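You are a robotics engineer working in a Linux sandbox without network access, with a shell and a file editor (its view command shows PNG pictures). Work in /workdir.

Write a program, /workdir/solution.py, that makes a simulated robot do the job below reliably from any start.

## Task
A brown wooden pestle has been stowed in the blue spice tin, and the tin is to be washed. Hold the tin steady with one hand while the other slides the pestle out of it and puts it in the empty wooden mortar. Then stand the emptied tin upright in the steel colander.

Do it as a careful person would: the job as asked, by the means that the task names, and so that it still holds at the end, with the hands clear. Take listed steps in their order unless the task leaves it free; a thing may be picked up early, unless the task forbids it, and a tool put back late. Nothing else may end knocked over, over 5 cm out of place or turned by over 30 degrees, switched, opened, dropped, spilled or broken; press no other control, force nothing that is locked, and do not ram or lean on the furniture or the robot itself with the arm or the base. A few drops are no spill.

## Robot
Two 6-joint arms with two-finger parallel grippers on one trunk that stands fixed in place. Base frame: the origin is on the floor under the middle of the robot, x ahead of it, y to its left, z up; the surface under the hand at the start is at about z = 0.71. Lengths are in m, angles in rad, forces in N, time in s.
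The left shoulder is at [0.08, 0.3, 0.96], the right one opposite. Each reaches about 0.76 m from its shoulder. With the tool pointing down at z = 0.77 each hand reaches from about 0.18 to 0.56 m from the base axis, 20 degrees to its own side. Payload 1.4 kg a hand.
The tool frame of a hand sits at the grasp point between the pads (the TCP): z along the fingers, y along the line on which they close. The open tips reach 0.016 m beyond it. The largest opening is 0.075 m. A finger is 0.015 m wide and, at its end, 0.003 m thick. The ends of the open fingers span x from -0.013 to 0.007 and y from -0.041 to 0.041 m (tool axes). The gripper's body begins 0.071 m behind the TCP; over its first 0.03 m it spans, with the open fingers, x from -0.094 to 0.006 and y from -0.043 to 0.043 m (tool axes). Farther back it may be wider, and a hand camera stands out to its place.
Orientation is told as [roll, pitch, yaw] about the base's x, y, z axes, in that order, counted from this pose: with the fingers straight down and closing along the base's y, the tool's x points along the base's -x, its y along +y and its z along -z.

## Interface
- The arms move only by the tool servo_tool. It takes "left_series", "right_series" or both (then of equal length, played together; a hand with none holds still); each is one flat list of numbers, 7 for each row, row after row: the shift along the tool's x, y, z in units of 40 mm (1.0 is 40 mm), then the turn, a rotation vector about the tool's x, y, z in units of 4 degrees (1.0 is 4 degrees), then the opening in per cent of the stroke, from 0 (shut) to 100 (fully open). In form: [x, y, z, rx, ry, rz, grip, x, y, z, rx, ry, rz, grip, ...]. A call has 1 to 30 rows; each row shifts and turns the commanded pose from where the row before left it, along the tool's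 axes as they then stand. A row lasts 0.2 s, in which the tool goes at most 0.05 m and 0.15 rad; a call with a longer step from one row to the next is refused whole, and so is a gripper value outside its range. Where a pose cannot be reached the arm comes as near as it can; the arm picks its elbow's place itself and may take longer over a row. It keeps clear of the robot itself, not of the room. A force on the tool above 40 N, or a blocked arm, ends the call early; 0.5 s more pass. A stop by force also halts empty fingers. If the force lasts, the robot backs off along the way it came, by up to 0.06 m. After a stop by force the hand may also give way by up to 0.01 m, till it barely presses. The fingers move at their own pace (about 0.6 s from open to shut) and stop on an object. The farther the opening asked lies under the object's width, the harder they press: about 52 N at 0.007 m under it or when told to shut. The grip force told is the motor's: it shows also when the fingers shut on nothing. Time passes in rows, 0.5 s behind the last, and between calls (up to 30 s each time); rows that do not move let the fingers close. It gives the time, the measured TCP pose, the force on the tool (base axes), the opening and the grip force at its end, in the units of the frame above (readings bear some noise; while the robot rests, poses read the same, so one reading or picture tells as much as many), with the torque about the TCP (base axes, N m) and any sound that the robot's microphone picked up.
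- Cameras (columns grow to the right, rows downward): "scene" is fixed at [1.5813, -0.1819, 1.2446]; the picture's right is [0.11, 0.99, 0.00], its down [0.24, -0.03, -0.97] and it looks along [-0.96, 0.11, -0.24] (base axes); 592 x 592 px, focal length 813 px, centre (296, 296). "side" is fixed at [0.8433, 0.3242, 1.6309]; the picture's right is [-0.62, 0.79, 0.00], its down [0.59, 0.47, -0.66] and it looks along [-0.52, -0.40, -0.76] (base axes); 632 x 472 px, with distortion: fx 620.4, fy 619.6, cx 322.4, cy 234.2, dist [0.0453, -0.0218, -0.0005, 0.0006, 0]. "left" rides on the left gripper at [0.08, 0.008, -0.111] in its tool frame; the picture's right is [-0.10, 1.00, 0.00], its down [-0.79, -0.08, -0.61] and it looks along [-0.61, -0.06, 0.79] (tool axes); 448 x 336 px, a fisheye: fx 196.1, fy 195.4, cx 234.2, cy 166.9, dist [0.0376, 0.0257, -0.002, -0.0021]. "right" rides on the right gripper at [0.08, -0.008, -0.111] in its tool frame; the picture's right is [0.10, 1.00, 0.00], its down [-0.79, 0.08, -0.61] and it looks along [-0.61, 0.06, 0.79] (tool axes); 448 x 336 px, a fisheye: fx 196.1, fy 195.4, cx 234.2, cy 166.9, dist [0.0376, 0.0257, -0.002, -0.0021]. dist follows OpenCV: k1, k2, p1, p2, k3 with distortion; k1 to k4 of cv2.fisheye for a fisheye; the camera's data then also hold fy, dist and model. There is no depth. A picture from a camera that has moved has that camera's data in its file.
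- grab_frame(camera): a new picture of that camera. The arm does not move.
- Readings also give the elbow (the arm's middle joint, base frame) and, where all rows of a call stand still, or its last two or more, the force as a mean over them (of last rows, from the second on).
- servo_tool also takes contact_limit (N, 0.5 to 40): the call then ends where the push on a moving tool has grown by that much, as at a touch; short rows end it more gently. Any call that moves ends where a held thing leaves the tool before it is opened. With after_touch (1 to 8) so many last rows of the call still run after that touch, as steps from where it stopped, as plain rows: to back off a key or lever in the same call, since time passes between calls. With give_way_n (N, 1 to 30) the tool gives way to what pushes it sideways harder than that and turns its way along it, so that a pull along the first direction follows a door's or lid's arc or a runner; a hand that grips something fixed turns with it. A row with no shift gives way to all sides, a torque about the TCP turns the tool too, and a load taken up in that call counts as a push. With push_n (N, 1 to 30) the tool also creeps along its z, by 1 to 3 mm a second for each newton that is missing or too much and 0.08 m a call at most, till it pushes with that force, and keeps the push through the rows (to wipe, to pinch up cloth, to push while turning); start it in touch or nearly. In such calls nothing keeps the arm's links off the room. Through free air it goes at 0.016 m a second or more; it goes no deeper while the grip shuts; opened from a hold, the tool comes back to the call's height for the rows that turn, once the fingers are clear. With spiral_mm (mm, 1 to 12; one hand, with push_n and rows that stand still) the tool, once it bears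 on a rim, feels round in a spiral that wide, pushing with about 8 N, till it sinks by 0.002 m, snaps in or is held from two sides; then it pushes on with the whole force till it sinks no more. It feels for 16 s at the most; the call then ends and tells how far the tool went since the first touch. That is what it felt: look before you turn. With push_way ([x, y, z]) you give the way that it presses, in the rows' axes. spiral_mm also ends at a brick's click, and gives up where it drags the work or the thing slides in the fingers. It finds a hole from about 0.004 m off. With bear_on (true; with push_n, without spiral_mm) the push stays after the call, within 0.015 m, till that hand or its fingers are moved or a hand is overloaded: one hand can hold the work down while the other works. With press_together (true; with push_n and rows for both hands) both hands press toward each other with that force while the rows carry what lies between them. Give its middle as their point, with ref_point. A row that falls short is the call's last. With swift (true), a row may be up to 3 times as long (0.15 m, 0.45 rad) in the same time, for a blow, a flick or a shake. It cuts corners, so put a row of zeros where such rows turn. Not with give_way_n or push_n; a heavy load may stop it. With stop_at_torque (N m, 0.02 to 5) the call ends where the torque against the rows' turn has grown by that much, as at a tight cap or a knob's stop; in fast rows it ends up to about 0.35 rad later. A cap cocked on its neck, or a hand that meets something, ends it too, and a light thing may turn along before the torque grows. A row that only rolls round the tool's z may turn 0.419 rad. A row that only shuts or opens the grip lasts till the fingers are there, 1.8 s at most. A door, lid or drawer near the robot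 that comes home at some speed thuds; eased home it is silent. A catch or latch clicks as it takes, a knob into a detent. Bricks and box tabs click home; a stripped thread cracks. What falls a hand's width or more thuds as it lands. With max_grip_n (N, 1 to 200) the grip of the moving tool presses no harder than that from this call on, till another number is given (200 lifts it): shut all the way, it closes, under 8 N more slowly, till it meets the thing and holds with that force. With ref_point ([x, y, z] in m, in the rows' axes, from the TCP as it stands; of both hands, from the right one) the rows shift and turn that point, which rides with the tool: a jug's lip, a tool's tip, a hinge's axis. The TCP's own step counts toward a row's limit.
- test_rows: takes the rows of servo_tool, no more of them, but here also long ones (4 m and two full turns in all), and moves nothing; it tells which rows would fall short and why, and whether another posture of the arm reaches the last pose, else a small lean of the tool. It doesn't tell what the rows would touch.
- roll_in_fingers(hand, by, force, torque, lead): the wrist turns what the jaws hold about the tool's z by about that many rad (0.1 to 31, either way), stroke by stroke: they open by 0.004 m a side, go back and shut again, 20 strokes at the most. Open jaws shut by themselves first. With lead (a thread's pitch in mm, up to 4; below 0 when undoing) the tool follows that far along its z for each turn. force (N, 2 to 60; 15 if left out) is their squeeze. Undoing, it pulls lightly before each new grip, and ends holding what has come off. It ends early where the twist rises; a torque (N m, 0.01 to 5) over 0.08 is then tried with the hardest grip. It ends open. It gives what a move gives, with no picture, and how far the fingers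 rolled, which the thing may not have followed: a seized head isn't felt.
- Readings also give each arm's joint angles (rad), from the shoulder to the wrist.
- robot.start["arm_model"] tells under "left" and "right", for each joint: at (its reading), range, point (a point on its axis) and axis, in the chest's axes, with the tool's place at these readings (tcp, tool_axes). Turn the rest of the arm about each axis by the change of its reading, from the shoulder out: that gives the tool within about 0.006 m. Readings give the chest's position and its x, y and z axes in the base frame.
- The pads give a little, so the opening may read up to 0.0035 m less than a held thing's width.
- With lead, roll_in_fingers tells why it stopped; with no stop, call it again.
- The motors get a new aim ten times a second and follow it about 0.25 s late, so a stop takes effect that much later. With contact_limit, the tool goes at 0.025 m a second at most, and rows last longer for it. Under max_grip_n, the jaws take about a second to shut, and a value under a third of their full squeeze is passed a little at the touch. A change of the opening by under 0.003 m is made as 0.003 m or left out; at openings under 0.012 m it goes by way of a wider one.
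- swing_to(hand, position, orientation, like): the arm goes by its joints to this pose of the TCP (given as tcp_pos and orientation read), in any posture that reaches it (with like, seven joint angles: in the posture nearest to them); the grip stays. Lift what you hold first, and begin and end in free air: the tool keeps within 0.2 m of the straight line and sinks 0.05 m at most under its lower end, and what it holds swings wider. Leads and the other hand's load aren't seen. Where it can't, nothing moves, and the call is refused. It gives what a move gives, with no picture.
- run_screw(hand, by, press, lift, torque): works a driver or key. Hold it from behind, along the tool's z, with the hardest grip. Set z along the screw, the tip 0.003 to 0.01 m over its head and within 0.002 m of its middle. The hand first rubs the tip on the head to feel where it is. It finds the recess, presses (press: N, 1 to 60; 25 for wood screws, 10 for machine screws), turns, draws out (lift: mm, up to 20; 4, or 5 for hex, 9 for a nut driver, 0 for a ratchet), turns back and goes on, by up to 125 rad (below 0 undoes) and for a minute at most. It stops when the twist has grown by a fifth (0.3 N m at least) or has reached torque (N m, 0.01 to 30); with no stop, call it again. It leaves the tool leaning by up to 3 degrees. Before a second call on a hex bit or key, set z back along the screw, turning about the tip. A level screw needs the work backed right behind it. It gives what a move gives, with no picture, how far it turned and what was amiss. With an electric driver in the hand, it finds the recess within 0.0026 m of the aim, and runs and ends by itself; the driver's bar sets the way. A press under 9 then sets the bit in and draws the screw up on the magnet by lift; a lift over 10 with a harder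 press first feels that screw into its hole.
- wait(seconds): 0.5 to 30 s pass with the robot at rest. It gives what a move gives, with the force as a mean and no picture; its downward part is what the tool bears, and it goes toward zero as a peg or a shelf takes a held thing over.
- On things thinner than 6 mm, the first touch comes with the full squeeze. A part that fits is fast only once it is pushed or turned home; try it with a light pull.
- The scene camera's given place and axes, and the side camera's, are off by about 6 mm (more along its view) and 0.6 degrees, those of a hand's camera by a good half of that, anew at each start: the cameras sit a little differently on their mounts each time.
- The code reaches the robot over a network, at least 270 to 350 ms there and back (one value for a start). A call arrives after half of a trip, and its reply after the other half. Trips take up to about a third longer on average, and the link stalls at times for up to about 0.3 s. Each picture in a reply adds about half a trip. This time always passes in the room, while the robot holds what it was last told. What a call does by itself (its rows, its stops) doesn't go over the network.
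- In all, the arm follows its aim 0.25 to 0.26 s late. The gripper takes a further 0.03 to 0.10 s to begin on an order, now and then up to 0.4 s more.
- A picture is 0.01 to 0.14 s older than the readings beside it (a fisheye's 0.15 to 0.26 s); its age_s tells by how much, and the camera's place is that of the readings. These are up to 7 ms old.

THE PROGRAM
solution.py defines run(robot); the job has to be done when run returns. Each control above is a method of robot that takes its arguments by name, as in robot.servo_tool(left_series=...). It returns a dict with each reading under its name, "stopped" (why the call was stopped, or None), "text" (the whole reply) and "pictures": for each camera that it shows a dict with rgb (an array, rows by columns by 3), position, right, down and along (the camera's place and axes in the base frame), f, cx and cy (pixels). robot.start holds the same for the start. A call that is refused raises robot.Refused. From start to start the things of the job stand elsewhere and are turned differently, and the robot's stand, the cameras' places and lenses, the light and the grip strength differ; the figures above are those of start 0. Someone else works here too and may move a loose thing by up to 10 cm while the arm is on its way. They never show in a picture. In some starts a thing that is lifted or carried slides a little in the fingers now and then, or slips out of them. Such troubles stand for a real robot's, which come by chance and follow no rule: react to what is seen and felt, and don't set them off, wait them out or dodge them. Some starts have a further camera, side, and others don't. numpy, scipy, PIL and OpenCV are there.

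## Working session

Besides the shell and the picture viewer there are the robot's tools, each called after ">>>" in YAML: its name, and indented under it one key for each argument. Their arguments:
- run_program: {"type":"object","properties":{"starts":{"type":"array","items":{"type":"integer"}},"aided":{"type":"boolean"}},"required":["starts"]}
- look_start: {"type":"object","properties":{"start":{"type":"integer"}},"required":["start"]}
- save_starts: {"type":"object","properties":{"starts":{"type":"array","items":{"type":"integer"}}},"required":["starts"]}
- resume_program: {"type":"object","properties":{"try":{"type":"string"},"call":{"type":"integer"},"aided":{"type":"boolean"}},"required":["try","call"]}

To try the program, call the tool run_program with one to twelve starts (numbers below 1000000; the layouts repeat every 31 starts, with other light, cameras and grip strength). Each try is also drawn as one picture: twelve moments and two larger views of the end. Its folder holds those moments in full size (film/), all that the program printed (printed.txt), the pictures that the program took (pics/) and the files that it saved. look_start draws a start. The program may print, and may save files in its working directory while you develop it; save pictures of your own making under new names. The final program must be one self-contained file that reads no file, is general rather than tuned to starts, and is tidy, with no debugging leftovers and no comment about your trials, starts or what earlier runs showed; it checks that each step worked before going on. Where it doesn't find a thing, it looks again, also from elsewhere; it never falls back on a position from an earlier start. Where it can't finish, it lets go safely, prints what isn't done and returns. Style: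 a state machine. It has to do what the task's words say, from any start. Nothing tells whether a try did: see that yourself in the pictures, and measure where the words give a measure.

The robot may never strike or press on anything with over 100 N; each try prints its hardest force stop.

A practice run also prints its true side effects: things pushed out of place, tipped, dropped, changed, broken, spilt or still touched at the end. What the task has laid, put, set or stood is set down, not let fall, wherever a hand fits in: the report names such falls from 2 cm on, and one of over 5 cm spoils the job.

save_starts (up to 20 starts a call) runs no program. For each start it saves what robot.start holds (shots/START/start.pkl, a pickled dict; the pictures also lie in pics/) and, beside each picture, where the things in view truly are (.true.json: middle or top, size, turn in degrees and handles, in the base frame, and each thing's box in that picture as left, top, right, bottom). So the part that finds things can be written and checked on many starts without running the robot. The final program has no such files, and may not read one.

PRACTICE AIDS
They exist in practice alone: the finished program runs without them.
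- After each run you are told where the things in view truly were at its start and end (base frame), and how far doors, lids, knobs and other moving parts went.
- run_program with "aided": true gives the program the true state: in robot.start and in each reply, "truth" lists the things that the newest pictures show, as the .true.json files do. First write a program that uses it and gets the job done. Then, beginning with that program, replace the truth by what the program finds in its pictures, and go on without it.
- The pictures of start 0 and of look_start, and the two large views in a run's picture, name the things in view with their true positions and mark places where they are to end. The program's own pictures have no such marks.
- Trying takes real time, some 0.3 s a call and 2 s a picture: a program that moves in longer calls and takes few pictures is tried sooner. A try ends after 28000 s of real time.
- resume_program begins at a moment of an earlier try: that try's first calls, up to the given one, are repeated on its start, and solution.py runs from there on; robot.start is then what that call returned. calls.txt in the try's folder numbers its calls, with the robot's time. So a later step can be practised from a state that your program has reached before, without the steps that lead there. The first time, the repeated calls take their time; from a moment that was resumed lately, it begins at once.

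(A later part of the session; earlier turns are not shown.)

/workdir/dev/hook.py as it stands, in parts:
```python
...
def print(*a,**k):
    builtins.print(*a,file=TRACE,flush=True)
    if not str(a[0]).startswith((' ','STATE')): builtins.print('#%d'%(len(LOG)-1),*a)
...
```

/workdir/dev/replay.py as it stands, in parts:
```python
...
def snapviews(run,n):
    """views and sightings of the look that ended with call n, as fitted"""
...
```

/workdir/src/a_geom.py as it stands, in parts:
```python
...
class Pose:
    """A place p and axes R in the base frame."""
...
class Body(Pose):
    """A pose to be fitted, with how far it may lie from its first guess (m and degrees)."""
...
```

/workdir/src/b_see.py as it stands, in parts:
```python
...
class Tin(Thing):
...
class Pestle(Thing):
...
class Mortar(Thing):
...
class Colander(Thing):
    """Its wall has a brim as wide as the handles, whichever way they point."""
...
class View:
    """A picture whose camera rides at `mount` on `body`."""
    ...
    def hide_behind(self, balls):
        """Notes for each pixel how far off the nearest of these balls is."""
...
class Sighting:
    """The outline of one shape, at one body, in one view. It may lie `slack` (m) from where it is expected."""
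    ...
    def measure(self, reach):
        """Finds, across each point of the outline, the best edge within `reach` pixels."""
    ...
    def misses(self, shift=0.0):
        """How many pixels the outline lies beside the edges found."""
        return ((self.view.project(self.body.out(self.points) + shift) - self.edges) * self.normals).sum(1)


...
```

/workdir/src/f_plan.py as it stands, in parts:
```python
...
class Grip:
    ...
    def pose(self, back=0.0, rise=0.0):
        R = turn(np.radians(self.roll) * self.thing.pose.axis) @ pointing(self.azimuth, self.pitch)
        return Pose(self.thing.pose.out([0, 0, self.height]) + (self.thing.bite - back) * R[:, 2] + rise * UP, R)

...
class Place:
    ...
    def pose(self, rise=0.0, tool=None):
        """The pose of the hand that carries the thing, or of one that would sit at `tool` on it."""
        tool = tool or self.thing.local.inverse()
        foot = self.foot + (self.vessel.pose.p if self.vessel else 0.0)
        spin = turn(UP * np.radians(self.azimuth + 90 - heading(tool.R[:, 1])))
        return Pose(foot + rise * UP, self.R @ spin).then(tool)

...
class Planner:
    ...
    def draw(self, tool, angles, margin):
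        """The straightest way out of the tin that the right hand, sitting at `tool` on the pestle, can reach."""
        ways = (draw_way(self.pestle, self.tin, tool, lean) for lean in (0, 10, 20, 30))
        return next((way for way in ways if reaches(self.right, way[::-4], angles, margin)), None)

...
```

```bash
cd /workdir; grep -n "" runs/019_start5/trace.txt | sed -n '/STATE place_pestle/,$p' | cut -c1-260 | head -110
```

```text
70:STATE place_pestle #90 cpu 33
71: place pestle [0.    0.023 0.031] az 0 lean -90 cost 0.09
72:  #92 r n33 at [ 0.621 -0.319  1.005] miss [ 0.  -3.5  2.8] [-0.5 -0.3  0.8] F [1.7, -1.3, 0.1] w 0.0403 
73:  #95 look mor 0.42 e[4, -4, 0] | col 0.62 e[4, -4, -2] | tin 0.61 e[1, -3, 0] t0/0 | pes 0.78 e[1, 1, -3] t36/36 ih[2, 4, 194] r[3, 0, -8][-5.3, -5.5, 4.0]
74:  #96 r n2 at [ 0.621 -0.312  1.009] miss [2.4 4.4 0.2] [-0.1  0.2 -0. ] F [-3.0, 0.0, -0.3] w 0.0403 
75:  #99 look mor 0.44 e[4, -4, 0] | col 0.63 e[4, -4, -2] | tin 0.62 e[1, -4, 0] t0/0 | pes 0.73 e[1, 0, -3] t38/38 ih[2, 5, 194] r[3, 0, -9][-5.4, -5.6, 4.0]
76:  #99 look mor 0.42 e[4, -4, 0] | col 0.62 e[4, -3, -2] | tin 0.63 e[1, -4, 0] t0/0 | pes 0.72 e[1, 0, -3] t38/38 ih[2, 5, 194] r[3, 0, -8][-5.4, -5.6, 4.0]
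77:  #100 r n6 at [ 0.626 -0.317  0.956] miss [-2.4  1.6  3.7] [-0.1 -0.2 -0.1] F [-0.1, 0.0, 0.6] w 0.0403 
78:  #103 look mor 0.44 e[4, -3, 0] | col 0.62 e[4, -4, -2] | tin 0.65 e[2, -4, 0] t0/0 | pes 0.64 e[2, -2, -2] t38/38 ih[2, 4, 193] r[3, 2, -8][-5.4, -5.7, 3.8]
79:  #104 r n5 at [ 0.625 -0.314  0.912] miss [-0.5  2.   2.6] [-0.3  0.1  0. ] F [1.0, 0.4, 1.5] w 0.0403 
80:  #107 look mor 0.44 e[4, -2, 0] | col 0.62 e[4, -4, -2] | tin 0.61 e[2, -3, 0] t0/0 | pes 0.54 e[0, 0, -1] t39/38 ih[1, 3, 192] r[1, 3, -9][-5.1, -5.2, 4.0]
81:  #108 r n8 at [ 0.623 -0.313  0.89 ] miss [-7.4  6.5  0.4] [-1.  -0.2  0.1] F [-0.1, 1.5, 1.5] w 0.0403 stopped in row 8 (right hand): the force on the tool changed by as much as was asked; the commanded pose now lies on the row's line, as far along as the
82:  #110 r n5 at [ 0.594 -0.32   0.928] miss [-2.9  0.6 -0.4] [ 0.  -0.3  0.1] F [7.5, 0.8, -3.4] w 0.075 
83:  #111 r n5 at [ 0.541 -0.328  0.938] miss [1.  0.4 0.8] [0.4 0.3 0.2] F [5.1, -0.6, -0.8] w 0.075 
84:  #112 r n15 at [ 0.298 -0.321  1.05 ] miss [ 2.  -0.1 -1.4] [ 0.1 -0.7 -0.4] F [-0.6, 0.0, -2.8] w 0.075 
85:STATE survey #112 cpu 37
86:  #116 look mor 0.54 e[4, -2, 0] | col 0.61 e[4, -4, -2] | tin 0.68 e[2, -3, 0] t0/0 | pes 0.24 e[15, -8, 0] t46/50 l[7, -2, -14][-0.5, 1.3, 0.6] r[15, 1, 4][-3.9, 0.3, 5.4]
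87:  #116 look mor 0.54 e[4, -2, 0] | col 0.62 e[4, -4, -2] | tin 0.68 e[1, -3, 0] t0/0 | pes 0.27 e[15, -8, -1] t46/50 l[7, -2, -14][-0.5, 1.3, 0.5] r[15, 1, 4][-3.9, 0.3, 5.4]
88:  #116 look mor 0.55 e[4, -2, 0] | col 0.62 e[4, -4, -2] | tin 0.69 e[1, -3, 0] t0/0 | pes 0.11 e[29, 4, 21] t33/50 l[7, -2, -14][-0.4, 1.2, 0.5] r[12, -2, 3][-3.5, 0.0, 5.3]
89:  #116 look mor 0.55 e[4, -2, 0] | col 0.61 e[4, -4, -2] | tin 0.69 e[1, -3, 0] t0/0 | pes 0.38 e[-3, -10, 6] t49/50 l[7, -2, -14][-0.5, 1.3, 0.5] r[15, -1, 1][-3.5, 0.2, 5.5]
90:  #116 look mor 0.56 e[3, -2, 0] | col 0.53 e[4, -4, -2] | tin 0.69 e[2, -3, 0] t0/0 | pes 0.11 e[171, -52, -89] t90/50 l[7, -2, -14][-0.5, 1.1, 0.5] r[16, 0, 3][-2.6, 1.0, 4.4]
91:STATE take_tin #116 cpu 50
92:  #118 l n6 at [ 0.573 -0.012  0.816] miss [-2.6 -0.4 -0.9] [ 0.1 -0.2  0.3] F [4.2, -2.4, -3.9] w 0.075 
93: take tin left h 0.12 az -10 pitch 45 cost 0.55
94:  #120 l n24 at [0.593 0.001 0.891] miss [-0.3 -0.1 -3.1] [ 0.  -0.3 -0.2] F [-7.8, 4.6, -0.3] w 0.075 
95:  #123 look mor 0.50 e[3, -2, 0] | col 0.40 e[3, -3, -2] | tin 0.73 e[2, -3, 0] t0/0 | pes 0.29 e[-3, -10, 6] t49/50 l[6, -2, -7][1.4, 2.5, 2.8]
96:  #124 l n3 at [ 0.595 -0.     0.866] miss [ 0.5 -1.   2. ] [0.2 0.1 0. ] F [3.8, -2.2, 1.6] w 0.075 
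97:  #127 look mor 0.45 e[4, -2, 0] | col 0.37 e[3, -4, -2] | tin 0.74 e[2, -3, 0] t0/0 | pes 0.32 e[-3, -10, 6] t49/50 l[5, -1, -7][1.3, 4.0, 3.3]
98:  #128 l n3 at [ 0.608 -0.002  0.853] miss [ 0.8 -1.  -3.4] [-0.1  0.4  0.1] F [-9.0, 6.5, 0.0] w 0.075 
99:  #131 look mor 0.44 e[3, -2, 0] | col 0.38 e[4, -5, -2] | tin 0.75 e[2, -3, 0] t0/0 | pes 0.31 e[-3, -10, 6] t49/50 l[4, 0, -6][1.0, 4.3, 2.6]
100:  #132 l n3 at [ 0.632 -0.008  0.837] miss [-5.3 -2.3 -0.3] [ 0.4 -1.1 -0.3] F [-8.9, 5.0, 0.4] w 0.075 
101:  #135 look mor 0.46 e[4, -2, 0] | col 0.44 e[4, -5, -2] | tin 0.77 e[1, -2, 0] t0/0 | pes 0.29 e[-3, -10, 6] t49/50 l[5, 0, -7][0.9, 4.1, 2.2]
102:  #139 look mor 0.43 e[4, -2, 0] | col 0.44 e[5, -5, -2] | tin 0.76 e[1, -3, 0] t0/0 | pes 0.30 e[-3, -10, 6] t49/50 l[4, 0, -8][0.9, 4.1, 1.9]
103: took 0.0708 55.2
104:  #140 l n4 at [ 0.628 -0.002  0.856] miss [14.6  3.4  6.4] [-0.6  2.   0.6] F [3.5, -2.5, -3.8] w 0.0708 
105:  #143 look mor 0.45 e[4, -3, 0] | col 0.36 e[4, -4, -2] | tin 0.75 e[2, -4, 0] t3/2 ih[0, 0, 126] | pes 0.29 e[-3, -10, 6] t49/50 l[4, -1, -8][1.2, 3.7, 2.1]
106:STATE place_tin #143 cpu 54
107: place tin [0.    0.    0.022] az -10 lean 0 cost 0.15
108:  #145 l n32 at [0.489 0.228 0.982] miss [ 3.6  0.3 -1.1] [ 0.8 -0.  -0.5] F [0.8, 0.0, 1.7] w 0.0653 
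109:  #148 look mor 0.60 e[3, -2, 0] | col 0.55 e[3, -4, -2] | tin 0.36 e[1, 2, 56] t6/5 ih[-3, 0, 106] | pes 0.32 e[-4, -9, 6] t48/50 l[2, -1, -16][-1.3, 1.9, 2.6]
110:  #149 l n3 at [0.488 0.227 0.962] miss [ 1.5 -1.   0.1] [ 0.1 -0.2 -0.1] F [-2.3, 1.5, -1.9] w 0.0653 
111:  #152 look mor 0.59 e[3, -2, 0] | col 0.53 e[3, -5, -2] | tin 0.38 e[2, -3, 57] t0/0 ih[-3, 0, 106] | pes 0.32 e[-4, -9, 6] t48/50 l[2, 0, -15][-1.4, 1.7, 2.5]
112:  #153 l n7 at [0.491 0.227 0.9  ] miss [-2.9  0.4  0.3] [-0.2 -0.  -0. ] F [0.2, -0.2, 1.4] w 0.0653 
113:  #156 look mor 0.56 e[3, -2, 0] | col 0.55 e[3, -5, -2] | tin 0.40 e[2, -5, 58] t1/1 ih[-3, 0, 105] | pes 0.36 e[-4, -9, 6] t48/50 l[2, -1, -15][-1.2, 1.4, 2.3]
114:  #156 look mor 0.53 e[3, -2, 0] | col 0.55 e[3, -5, -2] | tin 0.40 e[2, -5, 60] t1/1 ih[-3, 0, 103] | pes 0.36 e[-4, -9, 5] t48/50 l[2, -2, -15][-1.1, 1.4, 2.3]
115:  #157 l n5 at [0.511 0.223 0.893] miss [-42.7   0.5  -8.6] [-0.4 -7.5 -0.3] F [-5.4, 0.9, 9.5] w 0.0653 it did not get there
116:place_tin: the left hand was stopped: it did not get there
117:STATE recover #157 cpu 57
118:STATE survey #157 cpu 57
119:  #161 look mor 0.59 e[3, -1, 0] | col 0.59 e[4, -4, -3] | tin 0.33 e[1, -4, 56] t1/1 ih[-3, 1, 106] | pes 0.38 e[-4, -9, 6] t48/50 l[2, -3, -12][-1.3, 1.0, 1.8] r[15, -1, 2][-3.3, -0.2, 5.7]
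120:  #161 look mor 0.58 e[3, -1, 0] | col 0.59 e[4, -4, -3] | tin 0.34 e[2, -4, 52] t0/1 ih[-4, 1, 110] | pes 0.39 e[-4, -9, 6] t48/50 l[2, -3, -12][-1.3, 1.0, 1.8] r[15, -1, 2][-3.3, -0.2, 5.7]
121:STATE place_tin #161 cpu 58
122:STATE bring_tin #161 cpu 58
123: place tin [ 0.46  -0.062  0.71 ] az -30 lean 0 cost 0.21
124:  #163 l n33 at [ 0.469 -0.068  0.897] miss [-39.4  -0.   -7.9] [-1.  -6.6 -2.5] F [-2.4, 3.9, 13.1] w 0.0656 it did not get there
125:bring_tin: the left hand was stopped: it did not get there
126:STATE recover #163 cpu 63
127:STATE survey #163 cpu 63
128:  #167 look mor 0.46 e[3, -2, 0] | col 0.02 e[36, 245, -2] | tin 0.27 e[1, -3, 70] t7/11 ih[8, 2, 88] | pes 0.46 e[-4, -9, 5] t49/50 l[10, 10, -13][-3.8, 6.2, 4.3] r[15, -1, 3][-3.8, -0.3, 5.9]
129:  #167 look mor 0.45 e[3, -2, 0] | col 0.02 e[36, 245, -2] | tin 0.31 e[2, -3, 72] t5/11 ih[7, 2, 88] | pes 0.46 e[-5, -9, 5] t49/50 l[9, 10, -13][-3.3, 5.6, 4.2] r[15, -1, 3][-3.8, -0.3, 5.9]
130:  #167 look mor 0.49 e[3, -2, 0] | col 0.48 e[5, -3, -2] | tin 0.26 e[6, -9, 70] t3/11 ih[-2, 1, 90] | pes 0.38 e[-6, -9, 5] t49/50 l[5, 6, -13][-0.1, -0.8, 4.1] r[15, -1, 2][-3.7, -0.3, 5.9]
131:STATE place_tin #167 cpu 65
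132:STATE bring_tin #167 cpu 65
133: place tin [ 0.46  -0.271  0.71 ] az -30 lean 0 cost 1.94
134:  #168 l n32 at [ 0.437 -0.293  0.908] miss [-58.8 -32.4 -34.9] [ 7.2 -6.7 -5.8] F [1.0, -2.1, 1.5] w 0.0 stopped in row 30 (left hand): the held thing left the tool; the commanded pose is now the measured one
135:bring_tin: the tin slipped out of the left hand
136:STATE recover #168 cpu 67
137:  #170 l n6 at [ 0.392 -0.257  0.908] miss [12.3  2.2  1.5] [-0.2  1.5  0.4] F [3.7, -8.4, -0.7] w 0.0746 
138:  #172 l n32 at [0.298 0.319 1.051] miss [ 1.7 -1.1 -1.7] [-0.  -1.1 -0. ] F [2.5, -0.5, 2.2] w 0.0746 
139:STATE survey #172 cpu 68
140:  #176 look mor 0.49 e[4, -2, 0] | col 0.02 e[46, 187, -2] | tin 0.05 e[21, -59, 82] t9/48 | pes 0.38 e[-7, -9, 5] t48/50 l[5, -2, -6][0.1, 1.5, 2.0] r[16, -1, 2][-3.9, -0.4, 6.0]
141:  #176 look mor 0.49 e[4, -2, 0] | col 0.02 e[46, 188, -2] | tin 0.05 e[21, -59, 82] t9/48 | pes 0.38 e[-8, -9, 5] t48/50 l[4, -2, -7][0.2, 1.3, 2.0] r[15, -1, 2][-3.9, -0.4, 5.9]
142:  #176 look mor 0.49 e[4, -2, 0] | col 0.02 e[45, 188, -2] | tin 0.12 e[-6, 9, 83] t0/48 | pes 0.38 e[-8, -9, 5] t48/50 l[3, 2, -5][0.1, 1.5, 1.8] r[16, -1, 2][-3.8, -0.3, 5.8]
143:  #176 look mor 0.49 e[4, -2, 0] | col 0.49 e[7, -2, -2] | tin 0.03 e[21, -59, 82] t9/48 | pes 0.38 e[-8, -9, 4] t48/50 l[4, -3, -6][0.4, 1.2, 1.9] r[14, -1, 1][-4.0, -0.4, 6.2]
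144:  #176 look mor 0.50 e[4, -2, 0] | col 0.49 e[7, -2, -2] | tin 0.20 e[-6, 35, 1] t3/48 | pes 0.38 e[-9, -9, 4] t48/50 l[7, -2, -6][0.4, 1.3, 1.7] r[14, -1, 1][-4.0, -0.4, 6.2]
145:  #176 look mor 0.45 e[4, -2, 0] | col 0.51 e[6, -1, -2] | tin 0.66 e[6, -2, -3] t47/48 | pes 0.37 e[-9, -9, 4] t48/50 l[9, -6, -9][0.1, 1.7, 2.0] r[12, -1, 2][-3.8, -0.1, 6.2]
146:  #176 look mor 0.48 e[4, -2, 0] | col 0.51 e[7, -1, -2] | tin 0.62 e[6, -6, 2] t47/48 | pes 0.38 e[-9, -9, 4] t48/50 l[8, -5, -8][0.3, 1.5, 1.9] r[13, -2, 2][-3.8, -0.2, 6.2]
147:  #176 look mor 0.49 e[4, -2, 0] | col 0.49 e[7, -1, -2] | tin 0.38 e[10, -20, -15] t69/48 | pes 0.38 e[-9, -9, 4] t48/50 l[5, -4, -6][0.5, 1.2, 1.8] r[14, -1, 1][-4.0, -0.4, 6.2]
148:  #176 look mor 0.49 e[4, -2, 0] | col 0.50 e[7, -1, -2] | tin 0.17 e[21, -57, -21] t0/48 | pes 0.38 e[-9, -9, 4] t48/50 l[6, -5, -8][0.3, 1.4, 2.0] r[14, 0, 1][-4.0, -0.4, 6.2]
149:  #176 look mor 0.49 e[4, -2, 0] | col 0.49 e[7, -2, -2] | tin 0.20 e[6, 47, -64] t89/48 | pes 0.38 e[-9, -9, 4] t48/50 l[4, -3, -6][0.4, 1.2, 1.9] r[14, -1, 1][-4.0, -0.4, 6.2]
150:STATE take_tin #176 cpu 80
151:STATE bring_tin #176 cpu 82
152: take tin right h 0.1 az 103.47668943787092 pitch 90 cost 0.23
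153:  #178 r n17 at [ 0.393 -0.254  0.911] miss [-0.6 -0.   4.7] [-0.8 -0.7  0.4] F [0.8, -0.1, 2.7] w 0.075 
154:  #181 look mor 0.47 e[4, -3, 0] | col 0.38 e[7, -1, -2] | tin 0.60 e[7, -2, -4] t47/48 | pes 0.31 e[-9, -9, 4] t48/50 r[11, 2, -3][-1.5, -0.8, 5.8]
155:  #182 r n4 at [ 0.393 -0.255  0.875] miss [ 0.2  0.2 -0. ] [0.1 0.1 0.1] F [-0.2, -0.1, 1.8] w 0.075 
156:  #185 look mor 0.44 e[4, -3, 0] | col 0.39 e[7, 0, -2] | tin 0.58 e[7, -1, -4] t47/48 | pes 0.32 e[-9, -9, 3] t48/50 r[11, 3, -4][-1.4, -0.6, 5.8]
157:  #186 r n3 at [ 0.392 -0.255  0.851] miss [-0.1  1.  -0.4] [-0.   0.   0.1] F [-0.3, -0.1, 1.3] w 0.075 
158:  #189 look mor 0.42 e[4, -3, 0] | col 0.39 e[7, 0, -2] | tin 0.61 e[7, -2, -4] t47/48 | pes 0.31 e[-9, -9, 3] t48/50 r[11, 3, -4][-1.5, -0.8, 5.7]
159:  #190 r n3 at [ 0.394 -0.255  0.825] miss [-0.1 -0.2 -0.1] [-0.4 -0.   0.1] F [0.2, 0.3, 2.1] w 0.075 
160:  #193 look mor 0.44 e[4, -3, 0] | col 0.39 e[7, -1, -2] | tin 0.23 e[7, -2, -4] t47/48 | pes 0.34 e[-9, -9, 3] t48/50 r[12, 3, -6][-1.3, -1.3, 6.5]
161:  #197 look mor 0.43 e[4, -3, 0] | col 0.39 e[7, -1, -2] | tin 0.21 e[5, -1, -4] t48/48 | pes 0.36 e[-9, -9, 3] t48/50 r[13, 2, -6][-1.3, -1.4, 6.7]
162: took 0.0713 54.7
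163:  #198 r n4 at [ 0.393 -0.256  0.856] miss [0.  2.4 1.4] [-0.2 -0.2 -0. ] F [-0.9, 1.4, -4.3] w 0.0713 
164:  #201 look mor 0.49 e[4, -2, 0] | col 0.40 e[8, -2, -2] | tin 0.26 e[6, -2, -3] t48/48 ih[3, 0, 101] | pes 0.35 e[-9, -9, 3] t48/50 r[14, 2, -7][-1.7, -1.5, 6.8]
165:bring_tin: there is no better place for the tin
166:STATE recover #201 cpu 91
167:STATE survey #201 cpu 91
168:  #205 look mor 0.50 e[4, -2, 0] | col 0.47 e[7, -2, -2] | tin 0.35 e[5, -2, -3] t47/48 ih[2, 0, 101] | pes 0.34 e[-9, -9, 3] t48/50 l[8, -5, -9][0.2, 1.8, 1.9] r[13, 2, -7][-1.6, -1.5, 6.8]
169:  #205 look mor 0.51 e[4, -3, 0] | col 0.47 e[7, -2, -2] | tin 0.35 e[5, -2, -3] t47/48 ih[2, 0, 101] | pes 0.34 e[-9, -9, 3] t48/50 l[8, -5, -9][0.2, 1.8, 1.9] r[13, 2, -7][-1.6, -1.5, 6.8]
170:STATE place_tin #205 cpu 92
171:STATE bring_tin #205 cpu 92
172:bring_tin: there is no better place for the tin
173:STATE recover #205 cpu 95
174:STATE survey #205 cpu 95
175:  #209 look mor 0.50 e[4, -2, 0] | col 0.46 e[7, -2, -2] | tin 0.35 e[6, -2, -2] t48/48 ih[2, 0, 101] | pes 0.35 e[-9, -9, 3] t48/50 l[8, -5, -8][0.2, 1.9, 1.9] r[14, 2, -7][-1.6, -1.7, 6.8]
176:  #209 look mor 0.50 e[4, -2, 0] | col 0.46 e[7, -2, -2] | tin 0.35 e[5, -2, -2] t48/48 ih[2, 0, 101] | pes 0.34 e[-9, -9, 3] t48/50 l[8, -5, -8][0.2, 1.9, 1.9] r[14, 2, -7][-1.6, -1.7, 6.8]
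177:STATE place_tin #209 cpu 96
178:STATE bring_tin #209 cpu 96
179:bring_tin: there is no better place for the tin
```

View /workdir/runs/019_start5/film.png

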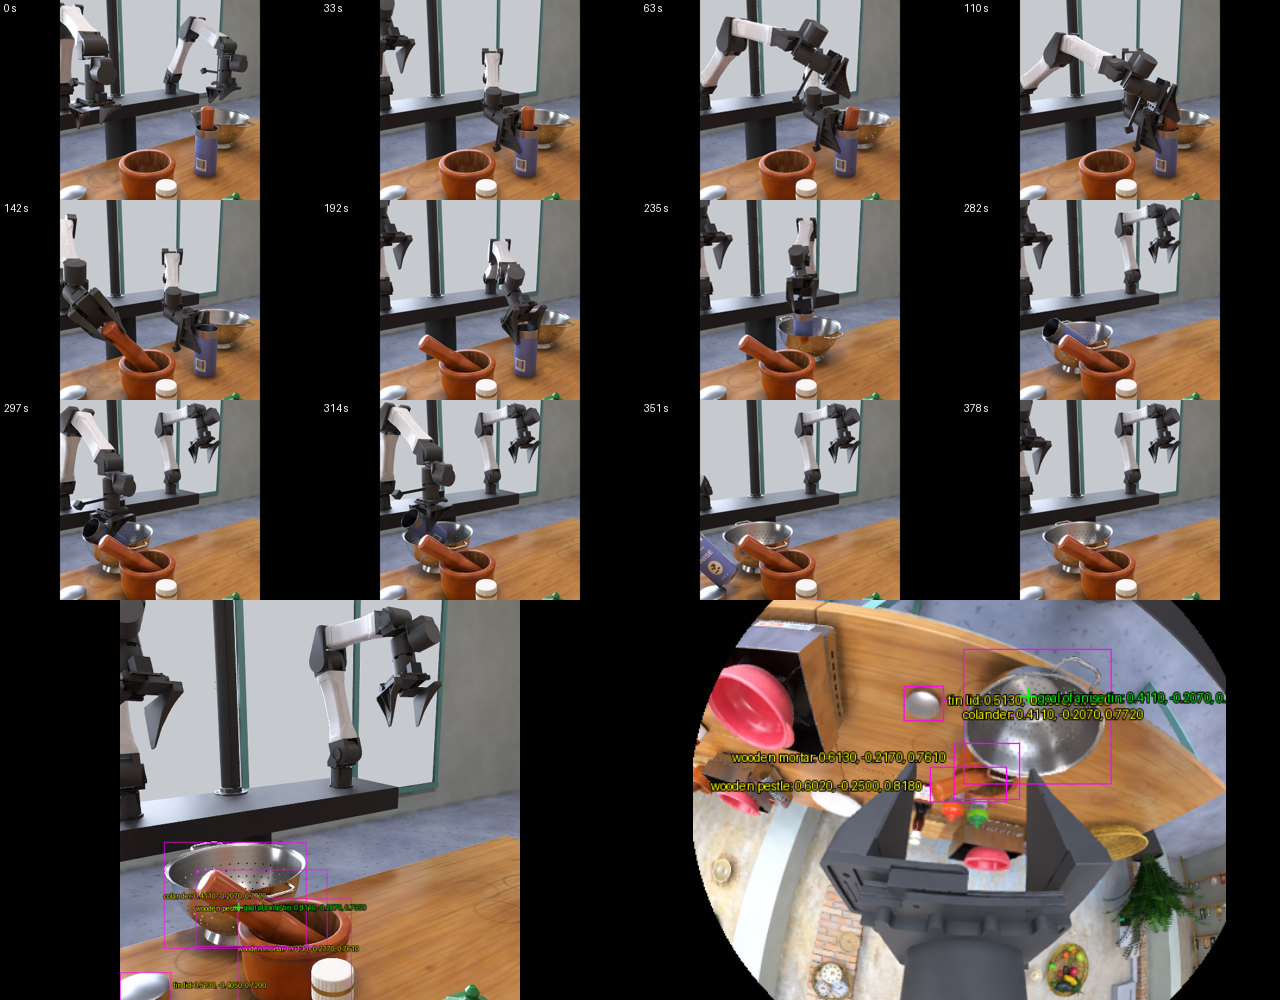

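```bash
cd /workdir; sed -n '/STATE place_pestle/,/STATE take_tin/p' runs/019_start8/trace.txt | cut -c1-230 | grep -v "^  #\(9[6-9]\|10[0-4]\) look" | head -60; cat dev/rp4.py; ls runs/019_start5/pics | sed -n '100,125p'
```

```text
STATE place_pestle #63 cpu 13
 place pestle [0.015 0.018 0.031] az 20 lean -130 cost 0.05
  #64 r n26 at [ 0.45  -0.359  1.018] miss [-2.7 -4.   8.9] [-0.6 -2.4  0.6] F [0.3, -0.6, -2.5] w 0.0404 
  #67 look mor 0.50 e[-3, -4, 0] | col 0.63 e[-4, -9, -2] | tin 0.53 e[-6, -6, 0] t0/0 | pes 0.56 e[6, 8, -20] t35/36 ih[-1, -1, 205] r[0, 2, -5][-2.0, -0.3, -1.6]
  #68 r n2 at [ 0.442 -0.359  1.02 ] miss [-2.9  1.6  0.8] [-0.  -0.3  0. ] F [4.3, -2.8, -0.8] w 0.0404 
  #71 look mor 0.50 e[-3, -5, 0] | col 0.63 e[-4, -9, -2] | tin 0.56 e[-6, -6, 0] t0/0 | pes 0.58 e[8, 8, -17] t37/39 ih[-2, -1, 205] r[1, 3, -1][-1.8, 0.3, -1.2]
  #72 r n7 at [ 0.443 -0.361  0.959] miss [ 1.9 -1.6  3.1] [-0.5  0.2  0.3] F [1.5, -3.1, 0.3] w 0.0404 
  #75 look mor 0.43 e[-2, -2, 0] | col 0.62 e[-4, -8, -2] | tin 0.54 e[-5, -6, 0] t0/0 | pes 0.51 e[8, 7, -21] t39/40 ih[0, 0, 205] r[4, 2, -4][-1.8, 1.0, -0.5]
  #76 r n4 at [ 0.444 -0.359  0.921] miss [-0.8 -1.7  0.7] [0.3 0.  0. ] F [-1.4, -1.1, -1.3] w 0.0404 
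  #79 look mor 0.42 e[-2, -2, 0] | col 0.59 e[-4, -8, -2] | tin 0.51 e[-5, -5, 0] t0/0 | pes 0.48 e[9, 10, -16] t35/39 ih[-2, -1, 205] r[6, 5, 3][-1.8, 0.1, -0.6]
  #80 r n10 at [ 0.445 -0.357  0.896] miss [-6.9  1.7  3.1] [-0.8 -0.5 -0.9] F [2.1, 0.1, 0.4] w 0.0404 stopped in row 10 (right hand): the force on the tool changed by as much as was asked; the commanded pose now lies on the row'
  #82 r n5 at [ 0.419 -0.375  0.932] miss [-1.9 -0.9 -1.5] [-0.  -0.2 -0.4] F [4.3, -1.3, -3.5] w 0.0744 
  #83 r n4 at [ 0.37  -0.397  0.935] miss [4. 2. 1.] [-0.2  0.4  0.8] F [0.8, 5.2, -1.3] w 0.0744 
  #84 r n15 at [ 0.301 -0.322  1.048] miss [ 0.7 -2.7  2.2] [-0.3  0.6 -0.2] F [-2.2, -0.9, -5.3] w 0.0744 
STATE survey #84 cpu 17
  #88 look mor 0.59 e[-3, -2, 0] | col 0.57 e[-4, -8, -2] | tin 0.63 e[-5, -4, 0] t0/0 | pes 0.17 e[-10, -12, 2] t42/49 l[-5, -4, -10][3.0, 0.7, 0.4] r[8, 3, 0][-2.9, -4.3, 1.9]
  #88 look mor 0.60 e[-3, -2, 0] | col 0.57 e[-4, -8, -2] | tin 0.63 e[-5, -4, 0] t0/0 | pes 0.17 e[-10, -11, 2] t42/49 l[-5, -4, -10][3.0, 0.7, 0.4] r[8, 3, 0][-2.8, -4.3, 1.9]
  #88 look mor 0.62 e[-3, -2, 0] | col 0.57 e[-4, -8, -2] | tin 0.63 e[-5, -4, 0] t0/0 | pes 0.05 e[170, 186, 8] t1/49 l[-5, -4, -10][3.0, 0.7, 0.3] r[6, 1, -2][-2.4, -4.6, 1.9]
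  #88 look mor 0.62 e[-3, -2, 0] | col 0.57 e[-4, -8, -2] | tin 0.63 e[-5, -4, 0] t0/0 | pes 0.13 e[-17, -9, 23] t32/49 l[-5, -4, -10][3.0, 0.7, 0.3] r[6, 1, -2][-2.5, -4.6, 1.9]
  #88 look mor 0.63 e[-3, -3, 0] | col 0.57 e[-4, -8, -2] | tin 0.64 e[-5, -4, 0] t0/0 | pes 0.29 e[6, -5, 1] t52/49 l[-5, -4, -10][3.0, 0.6, 0.3] r[5, -4, -2][-1.9, -4.7, 2.0]
  #88 look mor 0.62 e[-3, -2, 0] | col 0.57 e[-4, -8, -2] | tin 0.64 e[-5, -4, 0] t0/0 | pes 0.56 e[-199, -299, -92] t92/49 l[-5, -4, -10][3.0, 0.7, 0.3] r[6, 0, -2][-2.4, -4.6, 1.9]
STATE fetch_pestle #88 cpu 29
  #90 l n7 at [ 0.58  -0.114  0.813] miss [-0.9 -2.2 -1.7] [0.1 0.  0.4] F [8.5, -9.3, -5.1] w 0.075 
  #92 l n35 at [0.298 0.321 1.052] miss [ 1.4  0.4 -3.1] [-0.2 -0.8  0.1] F [1.5, -2.3, -0.3] w 0.075 
fetch_pestle: the right hand cannot get at the pestle
STATE recover #92 cpu 30
STATE survey #92 cpu 30
STATE fetch_pestle #96 cpu 44
fetch_pestle: the right hand cannot get at the pestle
STATE recover #96 cpu 44
STATE survey #96 cpu 44
STATE fetch_pestle #100 cpu 57
fetch_pestle: the right hand cannot get at the pestle
STATE recover #100 cpu 57
STATE survey #100 cpu 57
STATE fetch_pestle #104 cpu 69
fetch_pestle: the right hand cannot get at the pestle
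STATE recover #104 cpu 69
STATE survey #104 cpu 69
  #108 look mor 0.66 e[-2, -1, 0] | col 0.74 e[-3, -8, -2] | tin 0.57 e[-5, -4, 0] t0/0 | pes 0.36 e[-198, -301, -92] t92/49 l[-3, -12, -7][1.3, 1.3, -0.5] r[6, 0, 1][-2.2, -4.9, 2.1]
  #108 look mor 0.66 e[-2, -1, 0] | col 0.74 e[-3, -8, -2] | tin 0.57 e[-5, -4, 0] t0/0 | pes 0.36 e[-198, -300, -92] t92/49 l[-3, -12, -7][1.3, 1.3, -0.5] r[6, -1, 1][-2.2, -4.9, 2.1]
  #108 look mor 0.66 e[-2, -1, 0] | col 0.75 e[-3, -8, -2] | tin 0.57 e[-5, -4, 0] t0/0 | pes 0.14 e[142, 190, 8] t2/49 l[-3, -12, -7][1.3, 1.3, -0.5] r[6, 0, 1][-2.2, -4.9, 2.1]
  #108 look mor 0.66 e[-2, -1, 0] | col 0.74 e[-3, -8, -2] | tin 0.57 e[-5, -4, 0] t0/0 | pes 0.15 e[-18, -13, 18] t37/49 l[-3, -12, -7][1.2, 1.4, -0.4] r[6, -1, 0][-2.1, -4.9, 2.1]
  #108 look mor 0.66 e[-2, -1, 0] | col 0.75 e[-3, -8, -2] | tin 0.58 e[-5, -4, 0] t0/0 | pes 0.43 e[1, 2, 0] t52/49 l[-3, -11, -7][1.2, 1.3, -0.5] r[6, -2, 0][-2.1, -4.9, 2.1]
  #108 look mor 0.66 e[-2, -1, 0] | col 0.75 e[-3, -8, -2] | tin 0.57 e[-5, -4, 0] t0/0 | pes 0.20 e[41, -18, -103] t98/49 l[-3, -11, -7][1.2, 1.3, -0.5] r[7, -1, 1][-2.1, -4.8, 2.1]
STATE take_tin #108 cpu 82
# perception only, driven by the log, up to the first grip of the right hand; draws the believed fingertips at the last look
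from replay import *
import lib
_fit=fit
def fit_(S):
    global LAST
    _fit(S); LAST=S
lib.fit=fit_
rows=[]
for run in sys.argv[1:]:
    R=Replay(run); H=[Hand(R,n) for n in HANDS]; S=Scene(R,H); L=R.L
    while True:
        n,k,r=L[R.i+1]
        if n=='servo_tool':
            R.i+=1; h=H['right_series' in k]; h.read(r); g=k[h.name+'_series'][-1]
            if g==0 and h is H[1]: break
            if g==0 and not h.holds: h.holds,S.tin.holder=S.tin,h; S.stir(S.tin)
        else:
            cams=[]
            while L[R.i+1+len(cams)][0]=='grab_frame' and L[R.i+1+len(cams)][1]['camera'] not in cams: cams.append(L[R.i+1+len(cams)][1]['camera'])
            hs=[h for h in H if h.name in cams]
            S.survey() if len(hs)==2 else S.look(hs[0])
            keep=(LAST,H[1].pose,H[1].width,np.round(1000*H[1].error.p),np.round(1000*H[1].pose.into(S.pestle.pose.out([0,0,.192]))),np.round(1000*(S.pestle.middle-truth(L,R.i,'wooden pestle')['centre'])),round(S.pestle.pose.tilt),round(S.pestle.seen,2))
    print(run,*keep[3:]); ims=[]; SS,pose,width=keep[:3]
    for v in list({id(s.view):s.view for s in SS}.values()):
        own=v.lens.get('model')=='fisheye'; w,k=(120,2) if own else (45,4)
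        v.screen=None; im=draw(v,SS,k)
        for side in(-1,1):
            P=v.project(pose.out([[0.006,side*width/2,-0.03],[0.006,side*width/2,0.014],[-0.001,side*width/2,0.016],[-0.007,side*width/2,0.012],[-0.039,side*width/2,-0.024]]))
            cv2.polylines(im,[((P+.5)*k).astype(np.int32)],False,(255,255,0),1)
        p=v.project(pose.p).astype(int); x0,y0=max(0,p[0]-w)*k,max(0,p[1]-w)*k
        ims.append(cv2.resize(im[y0:y0+2*w*k,x0:x0+2*w*k],(330,330)))
    rows.append(np.hstack(ims))
cv2.imwrite('m1.png',np.hstack([np.vstack(rows[::2]),np.vstack(rows[1::2])]))
075_side.png
076_right.json
076_right.png
078_scene.json
078_scene.png
079_side.json
079_side.png
080_right.json
080_right.png
082_scene.json
082_scene.png
083_side.json
083_side.png
084_right.json
084_right.png
086_scene.json
086_scene.png
087_side.json
087_side.png
088_right.json
088_right.png
091_scene.json
091_scene.png
092_side.json
092_side.png
093_right.json
```

```bash
cd /workdir/dev; cat replay.py lib.py rp2.py; cat ../runs/019_start8/calls.txt | sed -n '84,90p' | cut -c1-150
```

```text
from lib import *
class End(BaseException): pass
class Replay:
    class Refused(Exception): pass
    def __init__(s,run):
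        s.L=pickle.load(open(glob.glob('/workdir/runs/%s*/log.pkl'%run)[0],'rb')); s.start=s.L[0][2]; s.i=0; s.stop=10**9
    def __getattr__(s,n):
        def g(**k):
            if n=='test_rows' and (s.i+1>=len(s.L) or s.L[s.i+1][0]!=n): return {'text':'every row is in reach'}
            s.i+=1
            while s.i<len(s.L) and s.L[s.i][0]=='test_rows' and n!='test_rows': s.i+=1
            if s.i>=len(s.L) or s.i>s.stop: raise End()
            if s.L[s.i][0]!=n: print('replay differs at',s.i,s.L[s.i][0],n); raise End()
            return s.L[s.i][2]
        return g
def truth(L,i,name):
    for j in range(i,-1,-1):
        for x in L[j][2].get('truth') or []:
            if x['name']==name: return x
def snapviews(run,n):
    """views and sightings of the look that ended with call n, as fitted"""
    d=glob.glob('/workdir/runs/%s*/'%run)[0]; L=pickle.load(open(d+'log.pkl','rb')); S=[s for s in pickle.load(open(d+'snap.pkl','rb')) if s['n']==n+1][-1]
    V={}
    for j,c in enumerate(S['cams']):
        pic=L[n-len(S['cams'])+1+j][2]['pictures'][c]; b=S['bodies'][c]
        V[c]=View(pic,Body(Pose(*S['after']['bodies'][c]),0,0),Pose(b[3],b[4])); V[c].hide_behind(S['balls'])
    T={};sights=[]
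    m,c=Mortar(),Colander(); ti=Tin(m,c)
    for t in(m,c,ti,Pestle(ti,m,c)):
        if S['after']['things'][t.name] is None: continue
        t.pose=Pose(*S['after']['things'][t.name]); T[t.name]=t
        for v in V.values():
            s=Sighting(v,t,Body(t.pose,0,0),0.01); s.measure(3); sights.append(s)
    return V,T,sights,L
import glob,sys
sys.path.insert(0,'/workdir/dev')
for f in sorted(glob.glob('/workdir/src/[a-y]_*.py')): exec(compile(open(f).read(),f,'exec'))
from cam import start; from mont import mont
import pickle,time
R0=np.diag([-1.,1,-1])
def rpose(r,h): return Pose(r[h+'_tcp_pos'],Rotation.from_euler('xyz',r[h+'_orientation']).as_matrix()@R0)
def cpose(c): return Pose(c['position'],Rotation.from_matrix(np.column_stack([c['right'],c['down'],c['along']])).as_matrix())
def draw(view,sights,k=2,box=None):
    im=cv2.resize(view.lens['rgb'][...,::-1],None,fx=k,fy=k,interpolation=cv2.INTER_CUBIC)
    if view.screen is not None:
        m=cv2.resize((view.screen<5).astype(np.uint8),None,fx=k,fy=k,interpolation=cv2.INTER_NEAREST)
        cv2.drawContours(im,cv2.findContours(m,cv2.RETR_LIST,cv2.CHAIN_APPROX_SIMPLE)[0],-1,(255,0,255),1)
    for s in sights:
        if s.view is not view or not s.count: continue
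        for p in view.project(s.body.out(s.points)): cv2.circle(im,tuple(((p+.5)*k-.5).astype(int).tolist()),1,(0,255,0),-1)
        for p,w in zip(s.edges,s.weights):
            if w>0.3: cv2.circle(im,tuple(((p+.5)*k-.5).astype(int).tolist()),1,(0,255,255),-1)
    if box is not None: im=im[box[1]*k:box[3]*k,box[0]*k:box[2]*k]
    return im
from replay import *
N={'tin':'anise tin','pestle':'wooden pestle','mortar':'wooden mortar','colander':'colander'}
run,n,name=sys.argv[1],int(sys.argv[2]),sys.argv[3]; ims=[]
_fit=fit
def fit_(S):
    global LAST
    _fit(S); LAST=S
import lib; lib.fit=fit_
_r=Scene.refine
def refine(self,views):
    R=self.robot; t=getattr(self,name); before=t.middle; _r(self,views)
    if R.i==n:
        c=truth(R.L,R.i,N[name])['centre']
        print(np.round(1000*(before-c)),np.round(1000*(t.middle-c)),round(t.seen,2),[(round(s.support),s.count) for s in LAST if s.shape is t],[(np.round(1000*h.error.p),np.round(np.degrees(turn_of(h.error.R)),1)) for h in self.hands if h.name in views])
        ims.append(np.hstack([cv2.resize(draw(v,LAST,2),None,fx=k,fy=k,interpolation=cv2.INTER_AREA) for v in views.values() for k in [250/v.rgb.shape[0]]]))
Scene.refine=refine
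R=Replay(run); R.stop=n
if not any(k.get('camera')=='side' for n_,k,r in R.L): R.start=dict(R.start,pictures={k:v for k,v in R.start['pictures'].items() if k!='side'})
try: Job(R).work()
except End: pass
cv2.imwrite('m1.png',np.vstack(ims[:4]))
84 107.3 s servo_tool
85 107.6 s grab_frame
86 108.1 s grab_frame
87 108.6 s grab_frame
88 109.0 s grab_frame
89 122.6 s servo_tool
90 124.8 s servo_tool
```

```bash
cd /workdir/dev; cat > v1.py <<'EOF'
from replay import *
V,T,S,L=snapviews(sys.argv[1],int(sys.argv[2]))
ims=[cv2.resize(draw(v,S,2),None,fx=k,fy=k,interpolation=cv2.INTER_AREA) for v in V.values() for k in [280/v.rgb.shape[0]]]
w=max(ims[0].shape[1]+ims[1].shape[1],sum(i.shape[1] for i in ims[2:]))
pad=lambda im:np.pad(im,((0,0),(0,w-im.shape[1]),(0,0)))
cv2.imwrite(sys.argv[3],np.vstack([pad(np.hstack(ims[:2]))]+([pad(np.hstack(ims[2:]))] if ims[2:] else [])))
EOF
python v1.py 019_start8 88 m1.png; python v1.py 019_start5 148 m2.png
```

```text
(no output)
```

View /workdir/dev/m1.png

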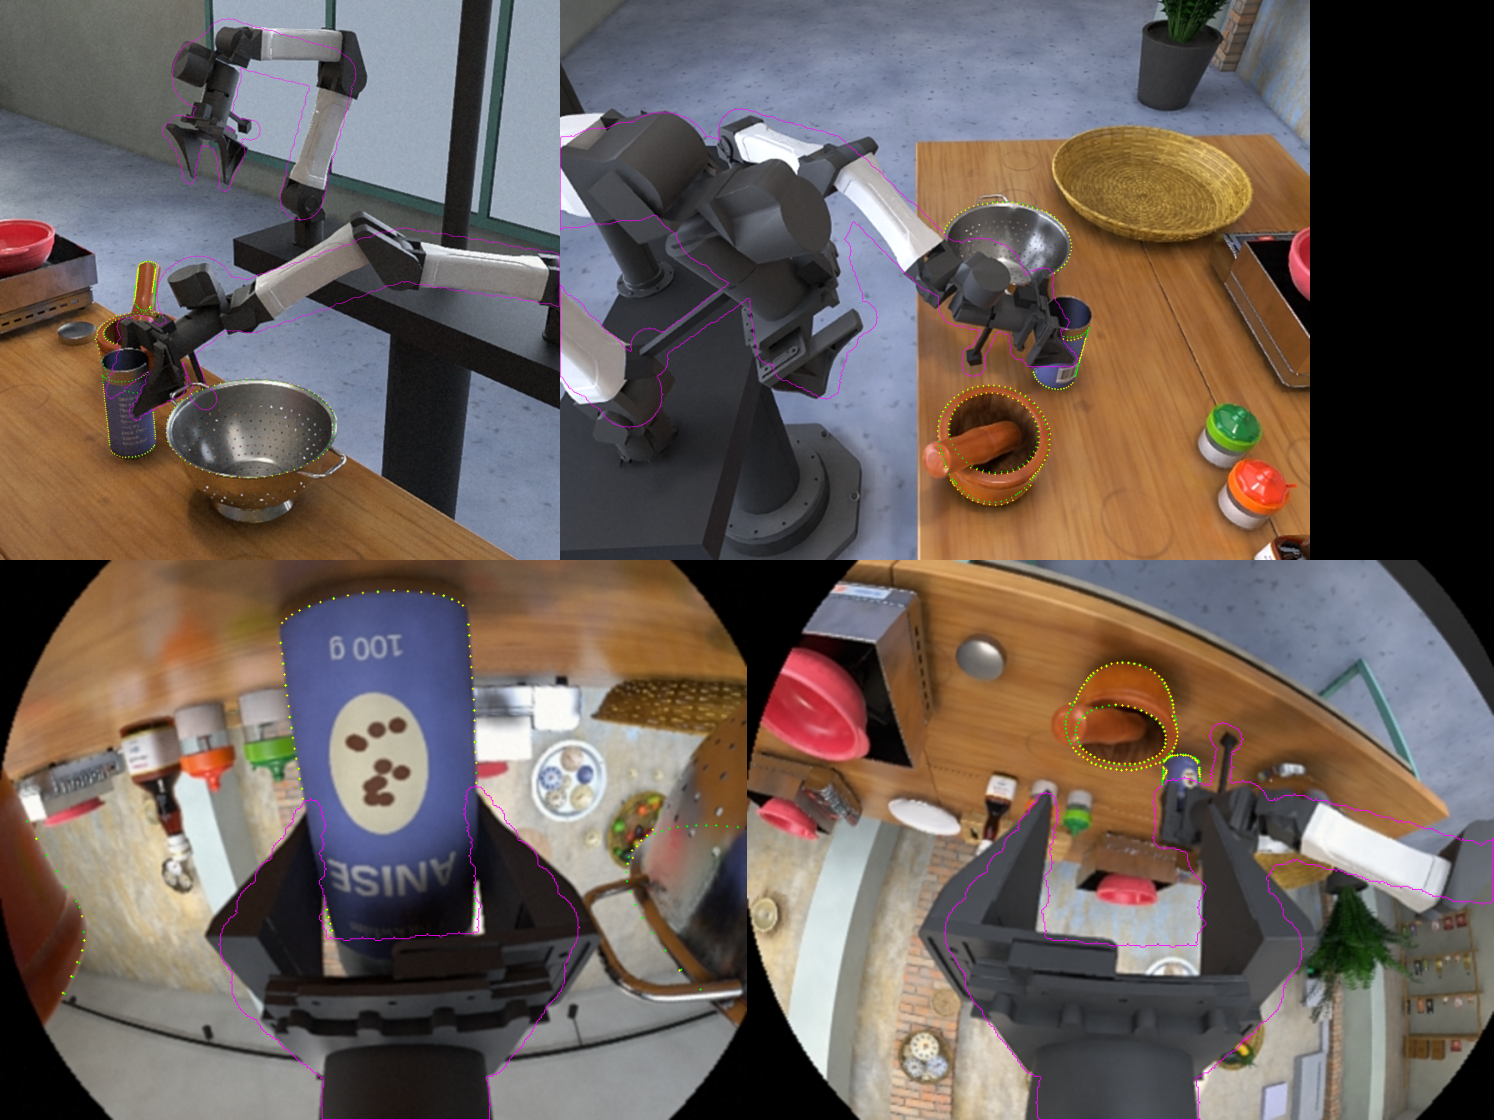

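View /workdir/dev/m2.png

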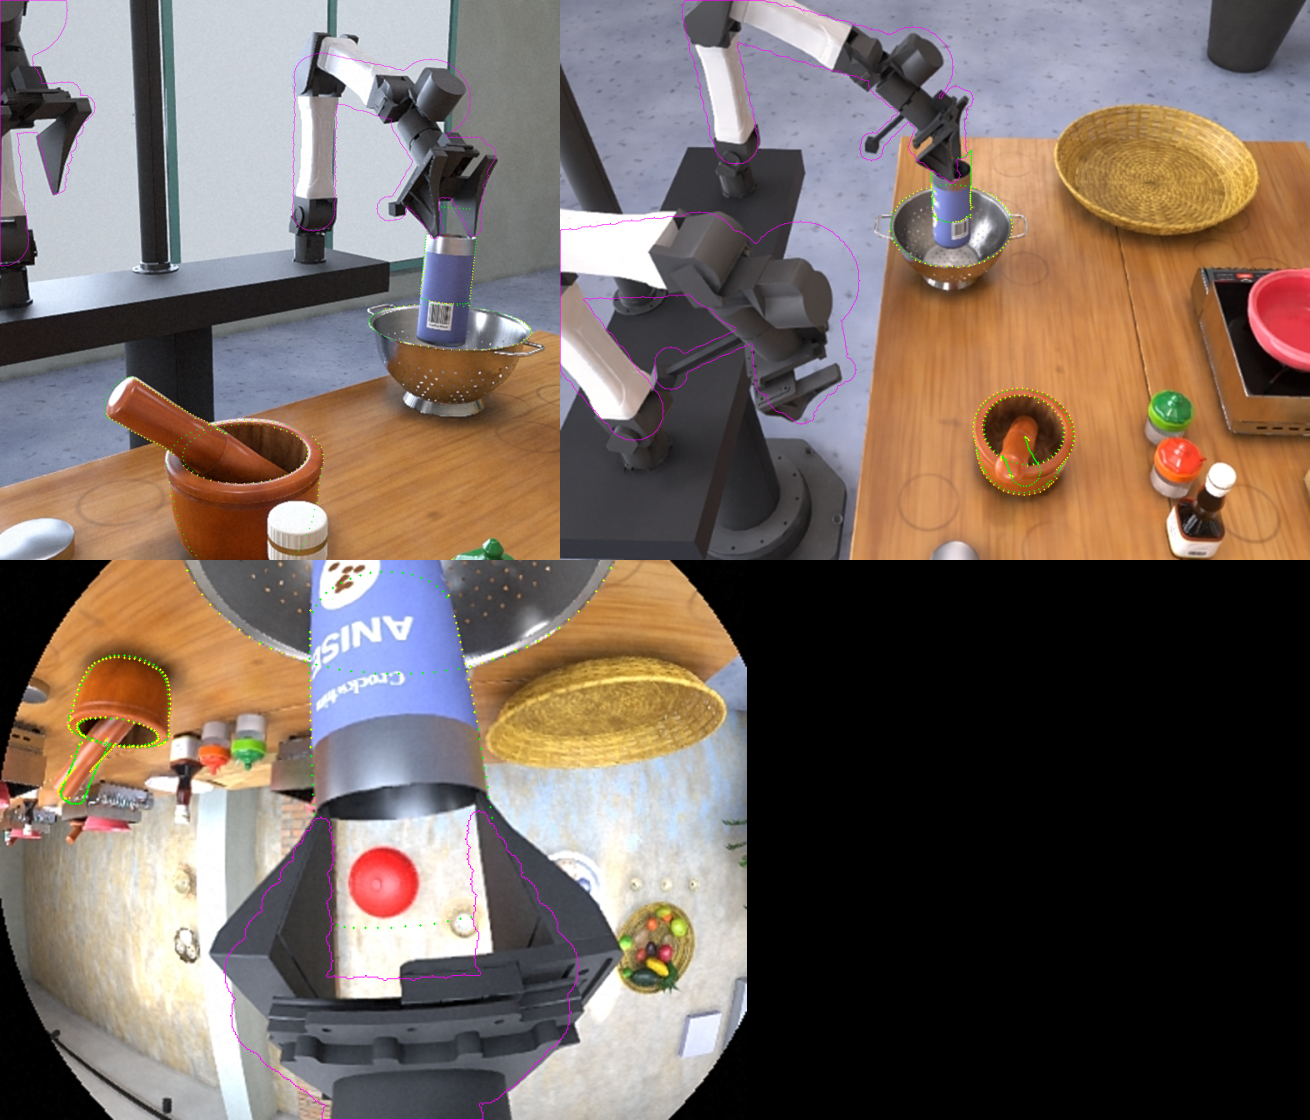

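```bash
cd /workdir/dev; cat > y1.py <<'EOF'
# all logged hypothesis contests: support, count, error
from lib import *
from collections import defaultdict
N={'tin':'anise tin','pestle':'wooden pestle'}
def truth(L,i,name):
    for j in range(i,max(-1,i-4),-1):
        for x in L[j][2].get('truth') or []:
            if x['name']==name: return x
out=[]
for d in sorted(glob.glob('/workdir/runs/01[2-9]*/'))[int(sys.argv[1])::2]:
    try: L=pickle.load(open(d+'log.pkl','rb')); SN=pickle.load(open(d+'snap.pkl','rb'))
    except Exception as e: continue
    G=defaultdict(list)
    for s in SN: G[s['n']].append(s)
    for n,ss in G.items():
        if len(ss)<3 or 'after' not in ss[-1]: continue
        n-=1
        for name in N:
            tr=truth(L,n,N[name])
            if not tr: continue
            P=np.array([s['after']['things'][name][0] for s in ss if s['after']['things'][name] is not None])
            if len(P)<2 or np.ptp(P,axis=0).max()<0.02: continue
            rows=[]
            for S in ss:
                m,c=Mortar(),Colander(); ti=Tin(m,c); pe=Pestle(ti,m,c)
                if any(v is None for v in S['after']['things'].values()): continue
                for t in(m,c,ti,pe): t.pose=Pose(*S['after']['things'][t.name])
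                t=ti if name=='tin' else pe; per=[]
                for j,cam in enumerate(S['cams']):
                    pic=L[n-len(S['cams'])+1+j][2]['pictures'][cam]; b=S['bodies'][cam]
                    v=View(pic,Body(Pose(*S['after']['bodies'][cam]),0,0),Pose(b[3],b[4])); v.hide_behind(S['balls'])
                    s=Sighting(v,t,Body(t.pose,0,0),0.01); s.measure(3)
                    per.append(((s.weights*(abs(s.misses())<1.5)).sum() if s.count else 0.,s.count))
                rows.append((np.linalg.norm(t.middle-tr['centre']),abs(min(t.pose.tilt,180-t.pose.tilt)-min(tr['tilt'],180-tr['tilt'])),per,S['things'][name][2]))
            out.append((d.split('/')[-2],n,name,rows))
pickle.dump(out,open('y1_%s.pkl'%sys.argv[1],'wb')); print(len(out))
EOF
(timeout 550 python y1.py 0 &  timeout 550 python y1.py 1; wait) 2>&1 | tail
```

```text
33
31
```

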